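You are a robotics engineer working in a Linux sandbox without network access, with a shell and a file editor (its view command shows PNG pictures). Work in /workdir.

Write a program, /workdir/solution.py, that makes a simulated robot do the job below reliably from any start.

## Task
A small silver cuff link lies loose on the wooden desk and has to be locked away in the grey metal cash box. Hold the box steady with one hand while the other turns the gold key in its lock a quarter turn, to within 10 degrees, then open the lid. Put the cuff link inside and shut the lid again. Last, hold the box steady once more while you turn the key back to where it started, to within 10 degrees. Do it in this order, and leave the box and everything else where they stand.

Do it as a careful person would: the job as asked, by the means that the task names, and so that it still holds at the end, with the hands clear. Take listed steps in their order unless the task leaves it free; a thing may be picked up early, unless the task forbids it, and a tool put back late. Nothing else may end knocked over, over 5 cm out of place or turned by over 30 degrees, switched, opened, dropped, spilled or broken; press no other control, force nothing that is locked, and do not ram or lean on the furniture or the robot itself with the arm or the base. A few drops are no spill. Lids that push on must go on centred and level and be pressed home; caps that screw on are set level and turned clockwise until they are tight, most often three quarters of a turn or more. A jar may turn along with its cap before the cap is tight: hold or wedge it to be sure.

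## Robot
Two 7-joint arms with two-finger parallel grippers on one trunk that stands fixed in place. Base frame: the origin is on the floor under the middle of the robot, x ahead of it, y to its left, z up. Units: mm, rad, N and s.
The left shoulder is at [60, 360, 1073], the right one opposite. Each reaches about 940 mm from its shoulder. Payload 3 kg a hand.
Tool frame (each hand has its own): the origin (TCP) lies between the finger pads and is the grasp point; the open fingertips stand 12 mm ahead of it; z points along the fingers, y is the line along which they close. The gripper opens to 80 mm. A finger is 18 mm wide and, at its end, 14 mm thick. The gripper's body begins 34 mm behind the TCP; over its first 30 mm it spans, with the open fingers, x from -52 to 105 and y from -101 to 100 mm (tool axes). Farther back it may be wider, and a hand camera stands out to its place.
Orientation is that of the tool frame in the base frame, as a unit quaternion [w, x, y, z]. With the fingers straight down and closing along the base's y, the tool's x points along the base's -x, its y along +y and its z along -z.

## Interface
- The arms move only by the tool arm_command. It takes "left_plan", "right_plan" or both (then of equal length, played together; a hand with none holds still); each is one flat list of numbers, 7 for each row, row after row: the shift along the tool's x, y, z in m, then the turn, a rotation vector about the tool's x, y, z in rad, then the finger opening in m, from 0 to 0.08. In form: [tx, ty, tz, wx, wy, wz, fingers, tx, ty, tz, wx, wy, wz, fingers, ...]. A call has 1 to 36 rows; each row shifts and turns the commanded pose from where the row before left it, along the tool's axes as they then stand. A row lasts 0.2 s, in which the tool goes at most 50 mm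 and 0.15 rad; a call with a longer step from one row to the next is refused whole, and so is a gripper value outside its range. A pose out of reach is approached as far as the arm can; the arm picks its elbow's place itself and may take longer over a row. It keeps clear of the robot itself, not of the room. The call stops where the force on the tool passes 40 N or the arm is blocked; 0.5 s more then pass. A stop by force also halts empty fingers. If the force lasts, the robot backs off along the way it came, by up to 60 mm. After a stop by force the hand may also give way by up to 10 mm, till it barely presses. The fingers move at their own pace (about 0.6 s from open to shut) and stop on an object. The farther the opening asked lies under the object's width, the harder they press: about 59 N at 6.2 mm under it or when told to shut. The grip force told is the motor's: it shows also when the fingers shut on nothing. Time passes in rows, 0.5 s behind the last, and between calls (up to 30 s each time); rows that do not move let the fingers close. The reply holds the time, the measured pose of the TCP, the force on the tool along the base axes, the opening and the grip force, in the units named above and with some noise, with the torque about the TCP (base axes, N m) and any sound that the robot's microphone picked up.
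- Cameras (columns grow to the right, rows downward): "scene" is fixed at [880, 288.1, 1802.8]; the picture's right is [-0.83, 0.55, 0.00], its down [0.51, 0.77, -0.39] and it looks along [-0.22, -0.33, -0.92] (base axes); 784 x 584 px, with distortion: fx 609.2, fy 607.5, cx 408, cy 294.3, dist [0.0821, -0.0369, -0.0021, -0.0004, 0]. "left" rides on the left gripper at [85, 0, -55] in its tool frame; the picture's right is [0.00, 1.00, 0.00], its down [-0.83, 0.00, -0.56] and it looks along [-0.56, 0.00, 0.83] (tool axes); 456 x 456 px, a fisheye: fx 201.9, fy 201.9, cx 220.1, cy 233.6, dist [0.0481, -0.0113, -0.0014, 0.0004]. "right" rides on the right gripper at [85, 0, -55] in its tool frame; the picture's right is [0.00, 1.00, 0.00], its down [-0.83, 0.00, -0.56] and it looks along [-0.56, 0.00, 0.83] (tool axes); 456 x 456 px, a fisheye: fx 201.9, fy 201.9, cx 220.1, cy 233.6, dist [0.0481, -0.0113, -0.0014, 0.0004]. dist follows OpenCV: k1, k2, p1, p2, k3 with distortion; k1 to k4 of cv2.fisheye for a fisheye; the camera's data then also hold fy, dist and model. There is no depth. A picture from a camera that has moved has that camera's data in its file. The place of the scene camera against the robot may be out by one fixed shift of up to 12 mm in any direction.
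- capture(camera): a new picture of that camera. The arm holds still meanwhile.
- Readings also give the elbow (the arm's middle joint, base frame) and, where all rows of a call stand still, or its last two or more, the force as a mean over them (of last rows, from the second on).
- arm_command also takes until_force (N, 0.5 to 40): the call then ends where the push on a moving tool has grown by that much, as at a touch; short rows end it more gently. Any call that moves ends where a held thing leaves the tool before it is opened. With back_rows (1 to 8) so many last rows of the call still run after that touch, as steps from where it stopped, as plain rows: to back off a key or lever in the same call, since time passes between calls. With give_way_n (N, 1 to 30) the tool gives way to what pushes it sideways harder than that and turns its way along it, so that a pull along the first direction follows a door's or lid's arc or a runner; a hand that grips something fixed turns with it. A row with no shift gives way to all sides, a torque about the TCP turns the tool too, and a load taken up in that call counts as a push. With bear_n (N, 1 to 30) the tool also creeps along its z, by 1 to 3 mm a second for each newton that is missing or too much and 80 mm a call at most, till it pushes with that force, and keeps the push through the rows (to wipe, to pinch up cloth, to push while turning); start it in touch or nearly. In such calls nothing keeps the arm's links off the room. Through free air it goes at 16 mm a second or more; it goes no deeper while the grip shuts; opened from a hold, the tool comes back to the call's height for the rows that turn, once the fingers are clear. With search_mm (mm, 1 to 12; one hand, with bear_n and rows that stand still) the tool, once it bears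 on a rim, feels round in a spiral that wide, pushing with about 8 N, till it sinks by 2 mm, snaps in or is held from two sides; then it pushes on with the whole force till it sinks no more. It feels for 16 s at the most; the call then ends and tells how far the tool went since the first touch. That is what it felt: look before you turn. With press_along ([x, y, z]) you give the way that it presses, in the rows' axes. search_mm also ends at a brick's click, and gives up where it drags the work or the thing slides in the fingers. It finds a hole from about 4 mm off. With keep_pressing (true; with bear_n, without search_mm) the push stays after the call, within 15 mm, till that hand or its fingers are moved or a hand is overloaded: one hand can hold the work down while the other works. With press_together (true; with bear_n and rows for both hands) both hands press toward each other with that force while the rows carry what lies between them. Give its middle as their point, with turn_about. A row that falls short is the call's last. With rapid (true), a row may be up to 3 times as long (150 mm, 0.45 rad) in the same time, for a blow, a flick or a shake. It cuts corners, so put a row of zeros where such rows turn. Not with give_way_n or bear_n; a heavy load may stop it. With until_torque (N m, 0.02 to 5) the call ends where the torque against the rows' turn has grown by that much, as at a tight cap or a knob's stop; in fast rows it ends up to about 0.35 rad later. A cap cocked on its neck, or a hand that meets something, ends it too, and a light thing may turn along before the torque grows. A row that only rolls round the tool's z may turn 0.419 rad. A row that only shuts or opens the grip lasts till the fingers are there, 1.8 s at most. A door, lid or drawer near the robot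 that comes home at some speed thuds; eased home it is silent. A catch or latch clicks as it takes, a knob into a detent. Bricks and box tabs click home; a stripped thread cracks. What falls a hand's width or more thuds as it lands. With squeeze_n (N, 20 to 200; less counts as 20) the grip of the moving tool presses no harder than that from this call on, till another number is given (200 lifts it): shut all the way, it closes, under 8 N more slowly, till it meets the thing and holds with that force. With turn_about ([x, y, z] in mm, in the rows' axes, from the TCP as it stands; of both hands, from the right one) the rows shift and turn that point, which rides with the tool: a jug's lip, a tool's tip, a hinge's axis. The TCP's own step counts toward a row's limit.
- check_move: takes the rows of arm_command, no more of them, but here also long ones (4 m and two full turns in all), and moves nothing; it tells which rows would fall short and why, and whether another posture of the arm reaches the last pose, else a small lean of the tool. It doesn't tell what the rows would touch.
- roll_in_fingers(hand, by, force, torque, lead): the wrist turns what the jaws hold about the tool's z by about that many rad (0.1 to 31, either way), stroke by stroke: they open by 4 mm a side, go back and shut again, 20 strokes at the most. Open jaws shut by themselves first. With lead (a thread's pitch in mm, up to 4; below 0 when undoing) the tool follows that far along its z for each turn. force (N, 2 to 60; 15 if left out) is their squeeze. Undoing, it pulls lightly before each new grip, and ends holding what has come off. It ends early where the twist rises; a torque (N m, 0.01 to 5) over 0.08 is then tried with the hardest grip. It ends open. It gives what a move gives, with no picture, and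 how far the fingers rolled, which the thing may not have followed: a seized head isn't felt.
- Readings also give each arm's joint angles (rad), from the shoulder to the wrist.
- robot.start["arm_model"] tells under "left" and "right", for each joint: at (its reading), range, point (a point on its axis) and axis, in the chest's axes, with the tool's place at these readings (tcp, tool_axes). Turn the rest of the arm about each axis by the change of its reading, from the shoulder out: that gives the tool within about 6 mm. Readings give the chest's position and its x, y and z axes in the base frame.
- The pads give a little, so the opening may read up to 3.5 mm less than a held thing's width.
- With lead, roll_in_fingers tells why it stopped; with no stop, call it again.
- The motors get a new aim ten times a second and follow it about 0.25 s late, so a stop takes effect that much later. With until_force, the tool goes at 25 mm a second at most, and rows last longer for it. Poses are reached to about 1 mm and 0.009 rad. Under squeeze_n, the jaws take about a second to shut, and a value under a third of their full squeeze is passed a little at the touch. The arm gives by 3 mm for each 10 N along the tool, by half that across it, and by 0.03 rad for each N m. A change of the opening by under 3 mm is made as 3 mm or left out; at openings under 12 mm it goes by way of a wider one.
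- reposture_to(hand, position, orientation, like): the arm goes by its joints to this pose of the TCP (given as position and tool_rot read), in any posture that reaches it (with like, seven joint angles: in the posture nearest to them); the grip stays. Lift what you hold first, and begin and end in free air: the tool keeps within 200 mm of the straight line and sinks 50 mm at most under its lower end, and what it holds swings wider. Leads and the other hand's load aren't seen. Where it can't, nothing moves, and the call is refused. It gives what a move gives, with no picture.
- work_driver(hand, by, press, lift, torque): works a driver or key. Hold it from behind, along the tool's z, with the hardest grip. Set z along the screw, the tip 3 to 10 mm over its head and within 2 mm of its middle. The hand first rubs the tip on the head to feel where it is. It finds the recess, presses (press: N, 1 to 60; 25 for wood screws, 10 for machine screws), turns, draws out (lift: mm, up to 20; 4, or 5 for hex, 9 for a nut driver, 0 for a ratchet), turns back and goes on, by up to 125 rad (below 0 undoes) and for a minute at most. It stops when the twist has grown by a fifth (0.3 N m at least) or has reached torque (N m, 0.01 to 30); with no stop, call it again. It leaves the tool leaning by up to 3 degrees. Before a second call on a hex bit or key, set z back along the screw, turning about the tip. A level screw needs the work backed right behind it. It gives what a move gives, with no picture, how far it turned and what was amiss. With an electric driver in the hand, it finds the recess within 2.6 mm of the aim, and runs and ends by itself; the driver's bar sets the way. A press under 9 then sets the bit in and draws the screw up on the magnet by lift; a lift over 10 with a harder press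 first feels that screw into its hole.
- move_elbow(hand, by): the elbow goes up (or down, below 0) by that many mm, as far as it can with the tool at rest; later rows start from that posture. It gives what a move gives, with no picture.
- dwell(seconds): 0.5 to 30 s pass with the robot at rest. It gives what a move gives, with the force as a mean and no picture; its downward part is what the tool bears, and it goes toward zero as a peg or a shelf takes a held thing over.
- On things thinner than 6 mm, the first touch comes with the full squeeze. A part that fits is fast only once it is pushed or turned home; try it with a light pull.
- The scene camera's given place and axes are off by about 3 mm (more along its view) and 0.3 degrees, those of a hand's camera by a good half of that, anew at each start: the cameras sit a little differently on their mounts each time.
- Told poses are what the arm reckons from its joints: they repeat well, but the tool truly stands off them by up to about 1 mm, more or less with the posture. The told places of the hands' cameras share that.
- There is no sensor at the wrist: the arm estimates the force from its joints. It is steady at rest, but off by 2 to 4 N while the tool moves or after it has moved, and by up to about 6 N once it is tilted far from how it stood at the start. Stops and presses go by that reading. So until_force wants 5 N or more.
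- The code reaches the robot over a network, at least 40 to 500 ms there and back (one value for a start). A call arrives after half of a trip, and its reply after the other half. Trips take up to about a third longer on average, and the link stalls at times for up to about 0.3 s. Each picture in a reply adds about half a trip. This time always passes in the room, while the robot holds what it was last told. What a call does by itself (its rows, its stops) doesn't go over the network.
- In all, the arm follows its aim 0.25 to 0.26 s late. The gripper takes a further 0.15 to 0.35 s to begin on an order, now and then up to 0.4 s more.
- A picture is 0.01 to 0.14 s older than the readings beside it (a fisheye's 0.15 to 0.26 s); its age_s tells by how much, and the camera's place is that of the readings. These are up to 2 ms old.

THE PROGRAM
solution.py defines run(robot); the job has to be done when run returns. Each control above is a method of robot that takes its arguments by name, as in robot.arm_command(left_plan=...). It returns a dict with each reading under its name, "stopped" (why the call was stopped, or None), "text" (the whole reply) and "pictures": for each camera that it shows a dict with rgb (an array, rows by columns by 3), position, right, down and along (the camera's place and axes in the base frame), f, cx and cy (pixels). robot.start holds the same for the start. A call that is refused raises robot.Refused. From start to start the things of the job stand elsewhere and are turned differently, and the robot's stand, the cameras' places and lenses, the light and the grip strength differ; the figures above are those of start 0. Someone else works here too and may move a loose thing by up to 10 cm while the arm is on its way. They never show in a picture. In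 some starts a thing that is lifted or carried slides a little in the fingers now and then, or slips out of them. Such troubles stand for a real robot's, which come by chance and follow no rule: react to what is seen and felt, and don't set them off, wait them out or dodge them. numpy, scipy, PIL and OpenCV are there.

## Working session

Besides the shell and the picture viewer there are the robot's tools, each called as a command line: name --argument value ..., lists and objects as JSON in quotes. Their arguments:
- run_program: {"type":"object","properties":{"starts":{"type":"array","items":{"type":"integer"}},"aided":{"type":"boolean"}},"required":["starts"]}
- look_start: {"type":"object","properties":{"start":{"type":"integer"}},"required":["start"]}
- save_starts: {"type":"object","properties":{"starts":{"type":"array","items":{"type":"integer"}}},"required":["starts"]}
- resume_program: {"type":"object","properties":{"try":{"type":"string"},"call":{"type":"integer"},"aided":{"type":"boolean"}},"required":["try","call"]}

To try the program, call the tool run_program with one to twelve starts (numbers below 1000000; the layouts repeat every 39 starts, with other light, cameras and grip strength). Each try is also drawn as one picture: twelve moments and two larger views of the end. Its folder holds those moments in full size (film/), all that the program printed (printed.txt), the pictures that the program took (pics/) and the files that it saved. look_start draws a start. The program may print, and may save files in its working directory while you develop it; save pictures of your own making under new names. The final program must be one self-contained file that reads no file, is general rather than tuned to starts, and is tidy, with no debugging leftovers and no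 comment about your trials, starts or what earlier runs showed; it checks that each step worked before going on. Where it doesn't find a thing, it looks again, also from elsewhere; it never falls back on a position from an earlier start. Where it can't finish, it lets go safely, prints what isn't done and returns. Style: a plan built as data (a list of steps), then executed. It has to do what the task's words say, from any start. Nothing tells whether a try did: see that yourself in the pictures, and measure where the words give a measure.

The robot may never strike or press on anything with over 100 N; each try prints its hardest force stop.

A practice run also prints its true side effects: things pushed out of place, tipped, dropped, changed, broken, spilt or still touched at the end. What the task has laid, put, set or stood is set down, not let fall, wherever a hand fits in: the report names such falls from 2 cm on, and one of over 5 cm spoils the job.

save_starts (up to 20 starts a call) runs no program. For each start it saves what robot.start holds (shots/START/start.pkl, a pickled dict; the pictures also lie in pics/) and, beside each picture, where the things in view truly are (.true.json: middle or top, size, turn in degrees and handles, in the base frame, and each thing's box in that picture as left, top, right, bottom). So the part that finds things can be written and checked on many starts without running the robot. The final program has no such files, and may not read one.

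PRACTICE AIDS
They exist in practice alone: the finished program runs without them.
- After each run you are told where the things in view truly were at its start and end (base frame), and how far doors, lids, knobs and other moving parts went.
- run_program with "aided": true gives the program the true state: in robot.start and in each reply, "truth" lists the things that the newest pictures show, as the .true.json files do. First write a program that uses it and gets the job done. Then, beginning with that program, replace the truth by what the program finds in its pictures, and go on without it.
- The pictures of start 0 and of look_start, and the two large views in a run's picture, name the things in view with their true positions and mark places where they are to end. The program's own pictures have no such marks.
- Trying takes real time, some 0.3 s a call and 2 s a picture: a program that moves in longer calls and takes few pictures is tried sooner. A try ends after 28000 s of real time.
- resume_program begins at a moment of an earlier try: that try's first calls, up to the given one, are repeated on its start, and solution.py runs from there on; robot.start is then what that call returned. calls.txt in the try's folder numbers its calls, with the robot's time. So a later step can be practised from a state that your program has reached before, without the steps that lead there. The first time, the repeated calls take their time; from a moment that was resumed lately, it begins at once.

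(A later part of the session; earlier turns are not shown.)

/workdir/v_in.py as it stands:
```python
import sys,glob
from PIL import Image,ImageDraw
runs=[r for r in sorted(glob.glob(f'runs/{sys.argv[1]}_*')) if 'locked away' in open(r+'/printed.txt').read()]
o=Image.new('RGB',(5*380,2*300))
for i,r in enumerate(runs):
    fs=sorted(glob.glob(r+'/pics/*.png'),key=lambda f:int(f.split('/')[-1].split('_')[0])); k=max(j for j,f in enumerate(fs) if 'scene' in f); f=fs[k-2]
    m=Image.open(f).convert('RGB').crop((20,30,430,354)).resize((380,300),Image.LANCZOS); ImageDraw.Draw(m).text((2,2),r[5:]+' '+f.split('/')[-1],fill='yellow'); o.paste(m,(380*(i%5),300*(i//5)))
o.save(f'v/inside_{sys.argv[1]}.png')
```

View /workdir/v/inside_047.png

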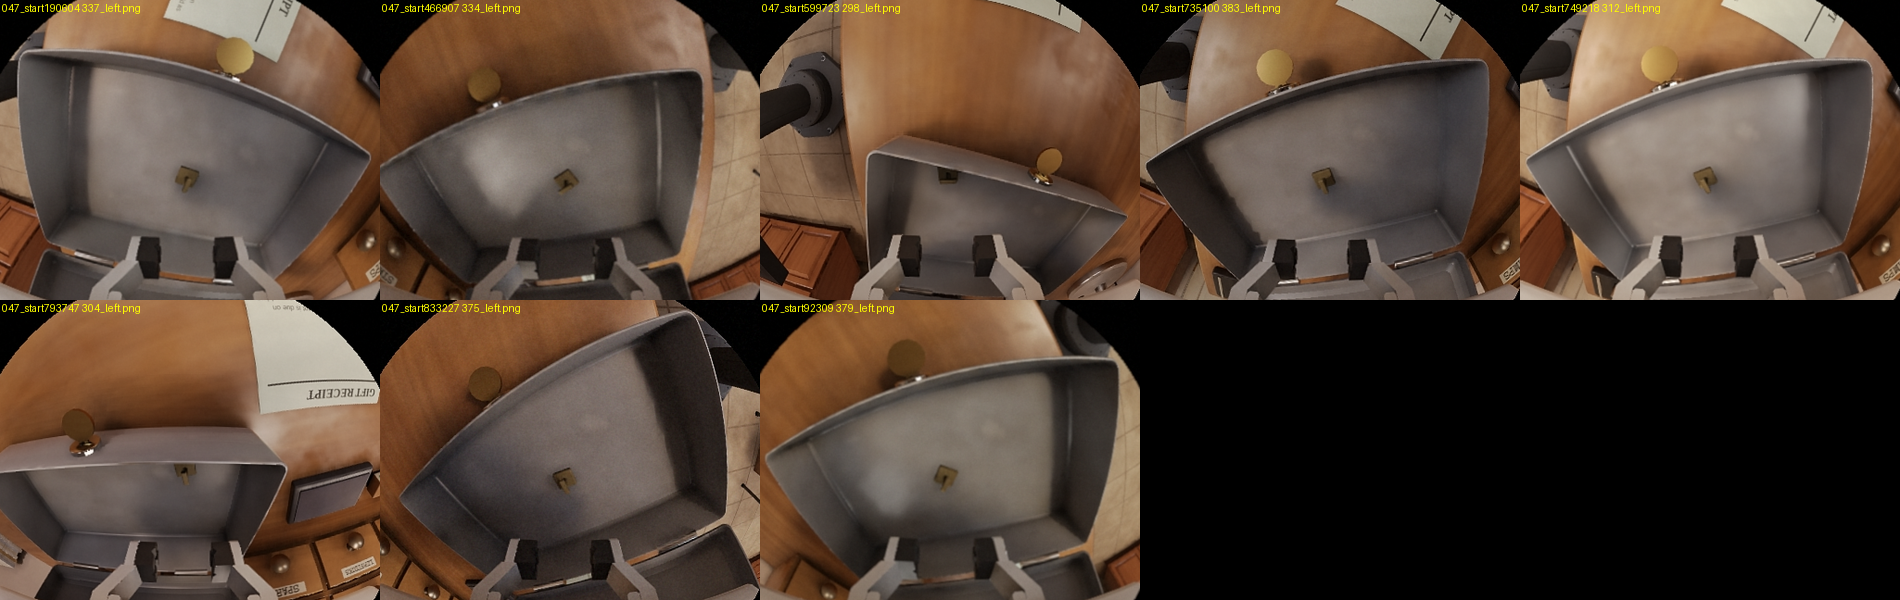

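run_program --starts '[345861,451245,12566,677804,693154,854772,430074,300748,658985,412243]'

```text
start 345861: the program ran to its end; ended at 764 s after 444 calls; force stops 0; side effects: none; picture: runs/048_start345861/film.png
truly, at the start (base frame, mm): cash box middle [831.0, 55.0, 787.0], turned -41.0 degrees; cash box key middle [767.0, -18.0, 793.0], turned to 0.0 degrees (shut 0.0, open 90.0); cash box lid middle [829.0, 53.0, 837.0], turned to -0.0 degrees (shut 0.0, open 105.0); cuff link middle [699.0, 382.0, 768.0], turned -171.0 degrees; hole punch lever middle [685.0, -230.0, 818.0], turned to -0.0 degrees (shut 0.0, open 16.0); gift receipt card middle [760.0, 250.0, 760.0], turned -93.0 degrees
truly, at the end (base frame, mm): cash box middle [831.0, 53.0, 787.0], turned -41.0 degrees; cash box key middle [767.0, -20.0, 793.0], turned to 0.0 degrees (shut 0.0, open 90.0); cash box lid middle [829.0, 52.0, 836.0], turned to -0.0 degrees (shut 0.0, open 105.0); hole punch lever middle [685.0, -230.0, 818.0], turned to -0.0 degrees (shut 0.0, open 16.0)
truly, parts that move: cash box key turns from 0 (shut) to 90 (open) degrees: 0 at the start, 0 to 90 on the way, 0 at the end; cash box lid turns from 0 (shut) to 105 (open) degrees: -0 at the start, -0 to 56.9 on the way, -0 at the end; hole punch lever turns from 0 (shut) to 16 (open) degrees: -0 at the start, -0 to -0 on the way, -0 at the end; adding machine plus key slides from 0 (shut) to 4 (open) mm: -0 at the start, -0 to -0 on the way, -0 at the end; adding machine minus key slides from 0 (shut) to 4 (open) mm: -0 at the start, -0 to -0 on the way, -0 at the end; adding machine times key slides from 0 (shut) to 4 (open) mm: -0 at the start, -0 to -0 on the way, -0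 at the end; adding machine clear key slides from 0 (shut) to 4 (open) mm: -0 at the start, -0 to -0 on the way, -0 at the end; adding machine three key slides from 0 (shut) to 4 (open) mm: -0 at the start, -0 to -0 on the way, -0 at the end
Trying to open the lid: the cuff link has slipped from the fingers
The cuff link is locked away.

start 451245: the program ran to its end; ended at 678 s after 385 calls; force stops 1, the hardest at 40 N; side effects: none; picture: runs/048_start451245/film.png
truly, at the start (base frame, mm): cash box middle [806.0, 1.0, 786.0], turned -25.0 degrees; cash box key middle [764.0, -87.0, 793.0], turned to 0.0 degrees (shut 0.0, open 90.0); cash box lid middle [805.0, -1.0, 836.0], turned to -0.0 degrees (shut 0.0, open 105.0); cuff link middle [598.0, 362.0, 768.0], turned -89.0 degrees; invoice card middle [710.0, 345.0, 760.0], turned -86.0 degrees; sale ticket card middle [710.0, 490.0, 760.0], turned -91.0 degrees; gift receipt card middle [710.0, 200.0, 760.0], turned -93.0 degrees; hole punch lever middle [635.0, -280.0, 818.0], turned to -0.0 degrees (shut 0.0, open 16.0); donated stamp middle [870.0, 320.0, 800.0], turned -90.0 degrees; adding machine plus key middle [689.0, 630.0, 804.0], slid to -0.0 (shut 0.0, open 4.0); paid stamp middle [870.0, 405.0, 800.0], turned -90.0 degrees; adding machine minus key middle [718.0, 630.0, 804.0], slid to -0.0 (shut 0.0, open 4.0); adding machine times key middle [747.0, 630.0, 804.0], slid to -0.0 (shut 0.0, open 4.0)
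truly, at the end (base frame, mm): cash box middle [805.0, 2.0, 787.0], turned -25.0 degrees; cash box key middle [763.0, -86.0, 793.0], turned to 0.0 degrees (shut 0.0, open 90.0); cash box lid middle [804.0, 0.0, 836.0], turned to -0.0 degrees (shut 0.0, open 105.0); hole punch lever middle [635.0, -280.0, 818.0], turned to -0.0 degrees (shut 0.0, open 16.0)
truly, parts that move: cash box key turns from 0 (shut) to 90 (open) degrees: 0 at the start, 0 to 90 on the way, 0 at the end; cash box lid turns from 0 (shut) to 105 (open) degrees: -0 at the start, -0 to 105 on the way, -0 at the end; hole punch lever turns from 0 (shut) to 16 (open) degrees: -0 at the start, -0 to -0 on the way, -0 at the end; adding machine plus key slides from 0 (shut) to 4 (open) mm: -0 at the start, -0 to -0 on the way, -0 at the end; adding machine minus key slides from 0 (shut) to 4 (open) mm: -0 at the start, -0 to -0 on the way, -0 at the end; adding machine times key slides from 0 (shut) to 4 (open) mm: -0 at the start, -0 to -0 on the way, -0 at the end; adding machine clear key slides from 0 (shut) to 4 (open) mm: -0 at the start, -0 to -0 on the way, -0 at the end; adding machine three key slides from 0 (shut) to 4 (open) mm: -0 at the start, -0 to -0 on the way, -0 at the end
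The cuff link is locked away.

start 12566: the program ran to its end; ended at 560 s after 343 calls; force stops 0; side effects: none; picture: runs/048_start12566/film.png
truly, at the start (base frame, mm): cash box middle [823.0, 17.0, 786.0], turned -166.0 degrees; cash box key middle [799.0, 112.0, 793.0], turned to 0.0 degrees (shut 0.0, open 90.0); cash box lid middle [822.0, 19.0, 836.0], turned to -0.0 degrees (shut 0.0, open 105.0); cuff link middle [638.0, 373.0, 768.0], turned -66.0 degrees; hole punch lever middle [685.0, -230.0, 818.0], turned to -0.0 degrees (shut 0.0, open 16.0)
truly, at the end (base frame, mm): cash box middle [823.0, 18.0, 787.0], turned -167.0 degrees; cash box key middle [800.0, 113.0, 793.0], turned to 0.0 degrees (shut 0.0, open 90.0); cash box lid middle [822.0, 20.0, 836.0], turned to -0.0 degrees (shut 0.0, open 105.0); hole punch lever middle [685.0, -230.0, 818.0], turned to -0.0 degrees (shut 0.0, open 16.0)
truly, parts that move: cash box key turns from 0 (shut) to 90 (open) degrees: 0 at the start, 0 to 85.8 on the way, 0 at the end; cash box lid turns from 0 (shut) to 105 (open) degrees: -0 at the start, -0 to 105 on the way, -0 at the end; hole punch lever turns from 0 (shut) to 16 (open) degrees: -0 at the start, -0 to -0 on the way, -0 at the end; adding machine plus key slides from 0 (shut) to 4 (open) mm: -0 at the start, -0 to -0 on the way, -0 at the end; adding machine minus key slides from 0 (shut) to 4 (open) mm: -0 at the start, -0 to -0 on the way, -0 at the end; adding machine times key slides from 0 (shut) to 4 (open) mm: -0 at the start, -0 to -0 on the way, -0 at the end; adding machine clear key slides from 0 (shut) to 4 (open) mm: -0 at the start, -0 to -0 on the way, -0 at the end; adding machine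 three key slides from 0 (shut) to 4 (open) mm: -0 at the start, -0 to -0 on the way, -0 at the end
The cuff link is locked away.

start 677804: the program ran to its end; ended at 548 s after 377 calls; force stops 0; side effects: none; picture: runs/048_start677804/film.png
truly, at the start (base frame, mm): cash box middle [792.0, -48.0, 786.0], turned -8.0 degrees; cash box key middle [778.0, -145.0, 793.0], turned to 0.0 degrees (shut 0.0, open 90.0); cash box lid middle [792.0, -50.0, 836.0], turned to -0.0 degrees (shut 0.0, open 105.0); cuff link middle [742.0, 360.0, 768.0], turned 143.0 degrees; hole punch lever middle [735.0, -280.0, 818.0], turned to -0.0 degrees (shut 0.0, open 16.0); hole punch middle [745.0, -280.0, 779.0], turned -90.0 degrees; gift receipt card middle [810.0, 200.0, 760.0], turned -93.0 degrees
truly, at the end (base frame, mm): cash box middle [793.0, -46.0, 787.0], turned -7.0 degrees; cash box key middle [781.0, -143.0, 793.0], turned to 0.0 degrees (shut 0.0, open 90.0); cash box lid middle [793.0, -49.0, 836.0], turned to -0.0 degrees (shut 0.0, open 105.0)
truly, parts that move: cash box key turns from 0 (shut) to 90 (open) degrees: 0 at the start, 0 to 90 on the way, 0 at the end; cash box lid turns from 0 (shut) to 105 (open) degrees: -0 at the start, -0 to 105 on the way, -0 at the end; hole punch lever turns from 0 (shut) to 16 (open) degrees: -0 at the start, -0 to -0 on the way, -0 at the end; adding machine plus key slides from 0 (shut) to 4 (open) mm: -0 at the start, -0 to -0 on the way, -0 at the end; adding machine minus key slides from 0 (shut) to 4 (open) mm: -0 at the start, -0 to -0 on the way, -0 at the end; adding machine times key slides from 0 (shut) to 4 (open) mm: -0 at the start, -0 to -0 on the way, -0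 at the end; adding machine clear key slides from 0 (shut) to 4 (open) mm: -0 at the start, -0 to -0 on the way, -0 at the end; adding machine three key slides from 0 (shut) to 4 (open) mm: -0 at the start, -0 to -0 on the way, -0 at the end
The cuff link is locked away.

start 693154: the program ran to its end; ended at 578 s after 366 calls; force stops 0; side effects: none; picture: runs/048_start693154/film.png
truly, at the start (base frame, mm): cash box middle [742.0, 19.0, 786.0], turned 167.0 degrees; cash box lid middle [742.0, 21.0, 836.0], turned to -0.0 degrees (shut 0.0, open 105.0); cuff link middle [639.0, 507.0, 768.0], turned 122.0 degrees; hole punch lever middle [685.0, -230.0, 818.0], turned to -0.0 degrees (shut 0.0, open 16.0); gift receipt card middle [760.0, 250.0, 760.0], turned -93.0 degrees; invoice card middle [760.0, 395.0, 760.0], turned -86.0 degrees
truly, at the end (base frame, mm): cash box middle [741.0, 17.0, 787.0], turned 167.0 degrees; cash box key middle [764.0, 112.0, 793.0], turned to 0.0 degrees (shut 0.0, open 90.0); cash box lid middle [742.0, 19.0, 836.0], turned to -0.0 degrees (shut 0.0, open 105.0); hole punch lever middle [685.0, -230.0, 818.0], turned to -0.0 degrees (shut 0.0, open 16.0)
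truly, parts that move: cash box lid turns from 0 (shut) to 105 (open) degrees: -0 at the start, -0 to 105 on the way, -0 at the end; hole punch lever turns from 0 (shut) to 16 (open) degrees: -0 at the start, -0 to -0 on the way, -0 at the end; cash box key turns from 0 (shut) to 90 (open) degrees: 0 at the start, 0 to 90 on the way, 0 at the end; adding machine plus key slides from 0 (shut) to 4 (open) mm: -0 at the start, -0 to -0 on the way, -0 at the end; adding machine minus key slides from 0 (shut) to 4 (open) mm: -0 at the start, -0 to -0 on the way, -0 at the end; adding machine times key slides from 0 (shut) to 4 (open) mm: -0 at the start, -0 to -0 on the way, -0 at the end; adding machine clear key slides from 0 (shut) to 4 (open) mm: -0 at the start, -0 to -0 on the way, -0 at the end; adding machine three key slides from 0 (shut) to 4 (open) mm: -0 at the start, -0 to -0 on the way, -0 at the end
The cuff link is locked away.

start 854772: the program ran to its end; ended at 665 s after 414 calls; force stops 0; side effects: none; picture: runs/048_start854772/film.png
truly, at the start (base frame, mm): cash box middle [831.0, 55.0, 787.0], turned -41.0 degrees; cash box key middle [767.0, -18.0, 793.0], turned to 0.0 degrees (shut 0.0, open 90.0); cash box lid middle [829.0, 53.0, 837.0], turned to -0.0 degrees (shut 0.0, open 105.0); cuff link middle [699.0, 382.0, 768.0], turned -171.0 degrees; hole punch lever middle [685.0, -230.0, 818.0], turned to -0.0 degrees (shut 0.0, open 16.0); hole punch middle [695.0, -230.0, 779.0], turned -90.0 degrees
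truly, at the end (base frame, mm): cash box middle [829.0, 55.0, 787.0], turned -41.0 degrees; cash box key middle [765.0, -19.0, 793.0], turned to 0.0 degrees (shut 0.0, open 90.0); cash box lid middle [827.0, 53.0, 837.0], turned to -0.0 degrees (shut 0.0, open 105.0); hole punch lever middle [685.0, -230.0, 818.0], turned to -0.0 degrees (shut 0.0, open 16.0)
truly, parts that move: cash box key turns from 0 (shut) to 90 (open) degrees: 0 at the start, 0 to 90 on the way, 0 at the end; cash box lid turns from 0 (shut) to 105 (open) degrees: -0 at the start, -0 to 56.9 on the way, -0 at the end; hole punch lever turns from 0 (shut) to 16 (open) degrees: -0 at the start, -0 to -0 on the way, -0 at the end; adding machine plus key slides from 0 (shut) to 4 (open) mm: -0 at the start, -0 to -0 on the way, -0 at the end; adding machine minus key slides from 0 (shut) to 4 (open) mm: -0 at the start, -0 to -0 on the way, -0 at the end; adding machine times key slides from 0 (shut) to 4 (open) mm: -0 at the start, -0 to -0 on the way, -0 at the end; adding machine clear key slides from 0 (shut) to 4 (open) mm: -0 at the start, -0 to -0 on the way, -0 at the end; adding machine three key slides from 0 (shut) to 4 (open) mm: -0 at the start, -0 to -0 on the way, -0 at the end
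Trying to put the cuff link in the box: the cuff link is not to be seen in the box
The cuff link is locked away.

start 430074: the program ran to its end; ended at 585 s after 388 calls; force stops 1, the hardest at 40 N; side effects: none; picture: runs/048_start430074/film.png
truly, at the start (base frame, mm): cash box middle [755.0, -41.0, 786.0], turned -16.0 degrees; cash box lid middle [754.0, -43.0, 836.0], turned to -0.0 degrees (shut 0.0, open 105.0); cuff link middle [672.0, 435.0, 768.0], turned 147.0 degrees; hole punch lever middle [685.0, -280.0, 818.0], turned to -0.0 degrees (shut 0.0, open 16.0); hole punch middle [695.0, -280.0, 779.0], turned -90.0 degrees
truly, at the end (base frame, mm): cash box middle [754.0, -42.0, 787.0], turned -16.0 degrees; cash box key middle [726.0, -135.0, 793.0], turned to 0.0 degrees (shut 0.0, open 90.0); cash box lid middle [753.0, -44.0, 836.0], turned to -0.0 degrees (shut 0.0, open 105.0); hole punch lever middle [685.0, -280.0, 818.0], turned to -0.0 degrees (shut 0.0, open 16.0)
truly, parts that move: cash box lid turns from 0 (shut) to 105 (open) degrees: -0 at the start, -0 to 105 on the way, -0 at the end; hole punch lever turns from 0 (shut) to 16 (open) degrees: -0 at the start, -0 to -0 on the way, -0 at the end; cash box key turns from 0 (shut) to 90 (open) degrees: 0 at the start, 0 to 90 on the way, 0 at the end; adding machine plus key slides from 0 (shut) to 4 (open) mm: -0 at the start, -0 to -0 on the way, -0 at the end; adding machine minus key slides from 0 (shut) to 4 (open) mm: -0 at the start, -0 to -0 on the way, -0 at the end; adding machine times key slides from 0 (shut) to 4 (open) mm: -0 at the start, -0 to -0 on the way, -0 at the end; adding machine clear key slides from 0 (shut)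 to 4 (open) mm: -0 at the start, -0 to -0 on the way, -0 at the end; adding machine three key slides from 0 (shut) to 4 (open) mm: -0 at the start, -0 to -0 on the way, -0 at the end
Trying to put the cuff link in the box: the cuff link has gone from its place
The cuff link is locked away.

start 300748: the program ran to its end; ended at 697 s after 486 calls; force stops 0; side effects: none; picture: runs/048_start300748/film.png
truly, at the start (base frame, mm): cash box middle [848.0, -6.0, 786.0], turned -108.0 degrees; cash box key middle [755.0, 25.0, 793.0], turned to 0.0 degrees (shut 0.0, open 90.0); cash box lid middle [846.0, -5.0, 836.0], turned to -0.0 degrees (shut 0.0, open 105.0); cuff link middle [635.0, 435.0, 768.0], turned 159.0 degrees; hole punch lever middle [685.0, -280.0, 818.0], turned to -0.0 degrees (shut 0.0, open 16.0)
truly, at the end (base frame, mm): cash box middle [850.0, -6.0, 787.0], turned -108.0 degrees; cash box key middle [757.0, 24.0, 793.0], turned to 0.0 degrees (shut 0.0, open 90.0); cash box lid middle [847.0, -6.0, 836.0], turned to -0.0 degrees (shut 0.0, open 105.0); hole punch lever middle [685.0, -280.0, 818.0], turned to -0.0 degrees (shut 0.0, open 16.0)
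truly, parts that move: cash box key turns from 0 (shut) to 90 (open) degrees: 0 at the start, 0 to 90 on the way, 0 at the end; cash box lid turns from 0 (shut) to 105 (open) degrees: -0 at the start, -0 to 70.7 on the way, -0 at the end; hole punch lever turns from 0 (shut) to 16 (open) degrees: -0 at the start, -0 to -0 on the way, -0 at the end; adding machine plus key slides from 0 (shut) to 4 (open) mm: -0 at the start, -0 to -0 on the way, -0 at the end; adding machine minus key slides from 0 (shut) to 4 (open) mm: -0 at the start, -0 to -0 on the way, -0 at the end; adding machine times key slides from 0 (shut) to 4 (open) mm: -0 at the start, -0 to -0 on the way, -0 at the end; adding machine clear key slides from 0 (shut) to 4 (open) mm: -0 at the start, -0 to -0 on the way, -0 at the end; adding machine three key slides from 0 (shut) to 4 (open) mm: -0 at the start, -0 to -0 on the way, -0 at the end
Trying to turn the key a quarter turn: it found no way there; nothing moved
Trying to put the cuff link in the box: the cuff link has slipped from the fingers
The cuff link is locked away.

start 658985: the program ran to its end; ended at 671 s after 406 calls; force stops 0; side effects: none; picture: runs/048_start658985/film.png
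truly, at the start (base frame, mm): cash box middle [848.0, -31.0, 786.0], turned -88.0 degrees; cash box key middle [750.0, -35.0, 793.0], turned to 0.0 degrees (shut 0.0, open 90.0); cash box lid middle [846.0, -31.0, 836.0], turned to -0.0 degrees (shut 0.0, open 105.0); cuff link middle [635.0, 232.0, 768.0], turned 163.0 degrees; hole punch lever middle [685.0, -280.0, 818.0], turned to -0.0 degrees (shut 0.0, open 16.0); hole punch middle [695.0, -280.0, 779.0], turned -90.0 degrees; gift receipt card middle [760.0, 200.0, 760.0], turned -93.0 degrees; invoice card middle [760.0, 345.0, 760.0], turned -86.0 degrees
truly, at the end (base frame, mm): cash box middle [852.0, -31.0, 787.0], turned -88.0 degrees; cash box key middle [755.0, -34.0, 793.0], turned to 0.0 degrees (shut 0.0, open 90.0); cash box lid middle [850.0, -31.0, 836.0], turned to -0.0 degrees (shut 0.0, open 105.0); hole punch lever middle [685.0, -280.0, 818.0], turned to -0.0 degrees (shut 0.0, open 16.0)
truly, parts that move: cash box key turns from 0 (shut) to 90 (open) degrees: 0 at the start, 0 to 86.6 on the way, 0 at the end; cash box lid turns from 0 (shut) to 105 (open) degrees: -0 at the start, -0 to 71.8 on the way, -0 at the end; hole punch lever turns from 0 (shut) to 16 (open) degrees: -0 at the start, -0 to -0 on the way, -0 at the end; adding machine plus key slides from 0 (shut) to 4 (open) mm: -0 at the start, -0 to -0 on the way, -0 at the end; adding machine minus key slides from 0 (shut) to 4 (open) mm: -0 at the start, -0 to -0 on the way, -0 at the end; adding machine times key slides from 0 (shut) to 4 (open) mm: -0 at the start, -0 to -0 on the way, -0 at the end; adding machine clear key slides from 0 (shut) to 4 (open) mm: -0 at the start, -0 to -0 on the way, -0 at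 the end; top drawer slides from 0 (shut) to 315 (open) mm: 0 at the start, 0 to 0 on the way, 0 at the end
The cuff link is locked away.

start 412243: the program ran to its end; ended at 608 s after 364 calls; force stops 0; side effects: none; picture: runs/048_start412243/film.png
truly, at the start (base frame, mm): cash box middle [738.0, -11.0, 786.0], turned -27.0 degrees; cash box key middle [694.0, -98.0, 793.0], turned to 0.0 degrees (shut 0.0, open 90.0); cash box lid middle [737.0, -13.0, 836.0], turned to -0.0 degrees (shut 0.0, open 105.0); cuff link middle [700.0, 441.0, 768.0], turned 141.0 degrees; hole punch lever middle [685.0, -280.0, 818.0], turned to -0.0 degrees (shut 0.0, open 16.0)
truly, at the end (base frame, mm): cash box middle [736.0, -12.0, 787.0], turned -27.0 degrees; cash box key middle [692.0, -99.0, 793.0], turned to 0.0 degrees (shut 0.0, open 90.0); cash box lid middle [735.0, -14.0, 836.0], turned to -0.0 degrees (shut 0.0, open 105.0); hole punch lever middle [685.0, -280.0, 818.0], turned to -0.0 degrees (shut 0.0, open 16.0)
truly, parts that move: cash box key turns from 0 (shut) to 90 (open) degrees: 0 at the start, 0 to 90 on the way, 0 at the end; cash box lid turns from 0 (shut) to 105 (open) degrees: -0 at the start, -0 to 105 on the way, -0 at the end; hole punch lever turns from 0 (shut) to 16 (open) degrees: -0 at the start, -0 to -0 on the way, -0 at the end; adding machine plus key slides from 0 (shut) to 4 (open) mm: -0 at the start, -0 to -0 on the way, -0 at the end; adding machine minus key slides from 0 (shut) to 4 (open) mm: -0 at the start, -0 to -0 on the way, -0 at the end; adding machine times key slides from 0 (shut) to 4 (open) mm: -0 at the start, -0 to -0 on the way, -0 at the end; adding machine clear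 key slides from 0 (shut) to 4 (open) mm: -0 at the start, -0 to -0 on the way, -0 at the end; adding machine three key slides from 0 (shut) to 4 (open) mm: -0 at the start, -0 to -0 on the way, -0 at the end
The cuff link is locked away.
```

```bash
cd /workdir; python3 v_in.py 048; cmp solution.py solution_047.py && echo same; grep -nE "open\(|pickle|truth|LOG|import " solution.py; grep -niE "#.*(trial|layout|start [0-9]|run [0-9])" solution.py; grep -c "print(" solution.py; for s in 345861 451245 12566 677804 693154 854772 430074 300748 658985 412243; do echo -n "$((s%39)) "; done
```

```text
same
10:import collections
11:import functools
12:import itertools
14:import cv2
15:import numpy as np
16:from scipy import ndimage
17:from scipy.spatial.transform import Rotation
3
9 15 8 23 7 9 21 19 2 13 
```

View /workdir/v/inside_048.png

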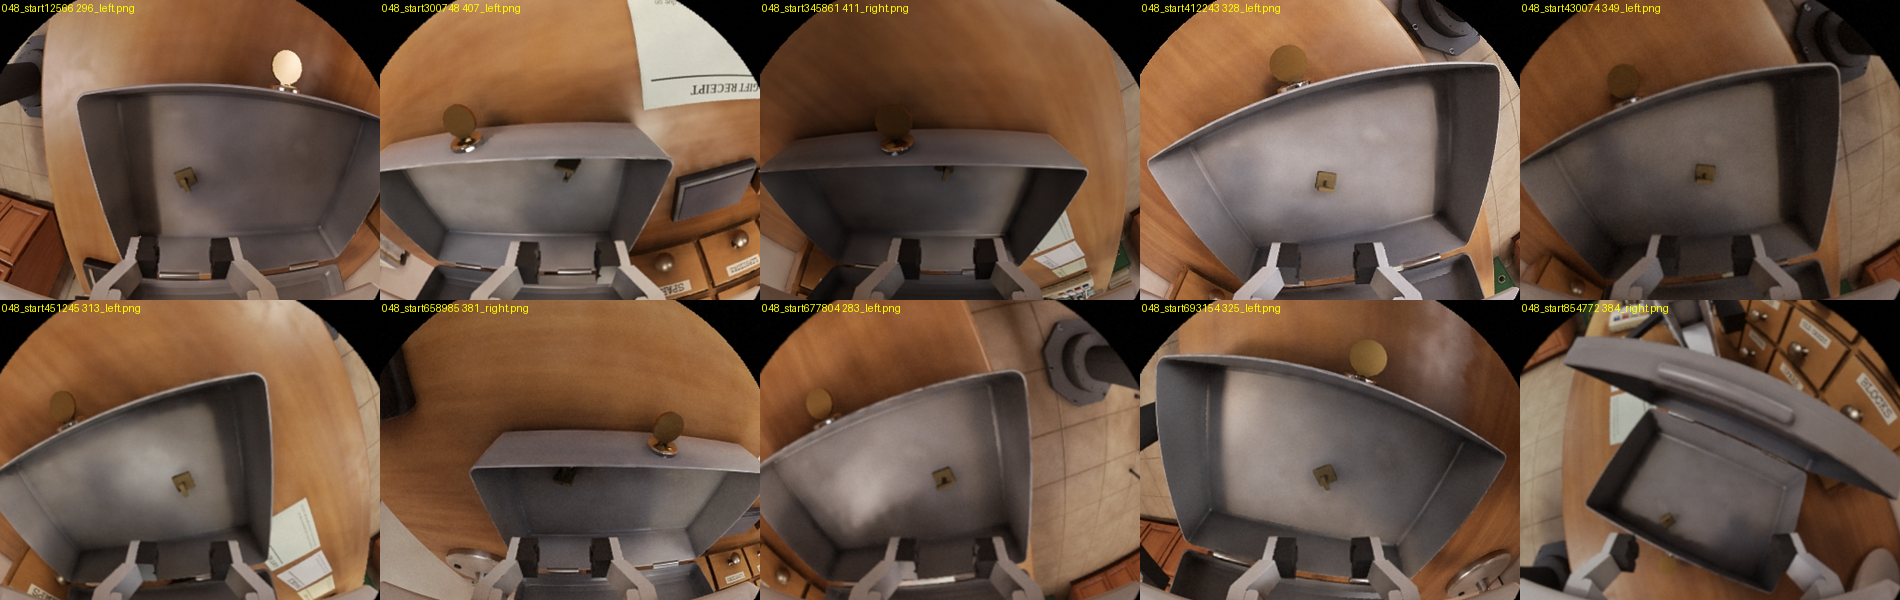

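View /workdir/runs/048_start300748/film.png

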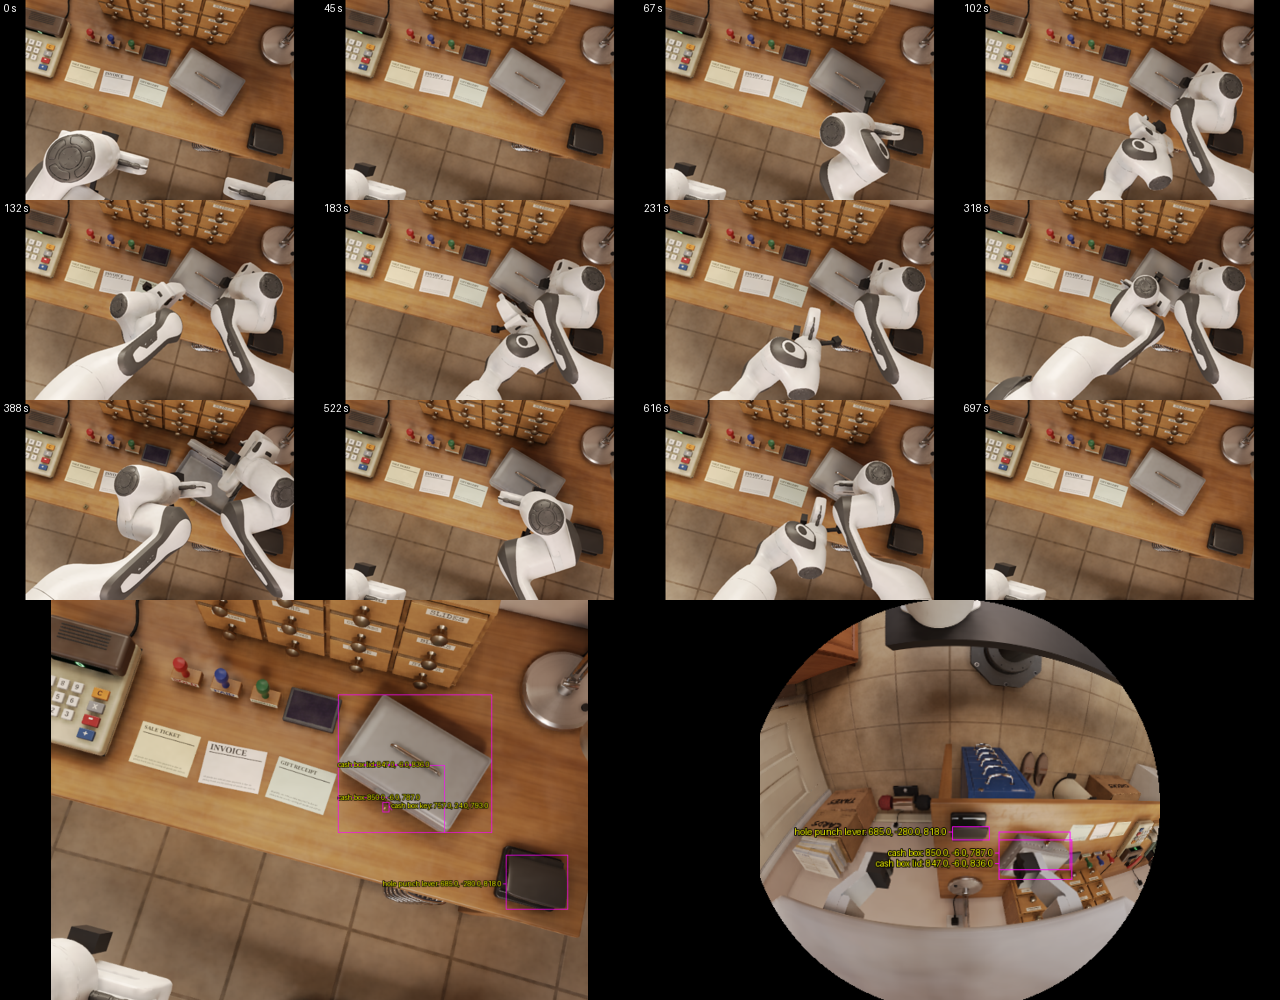

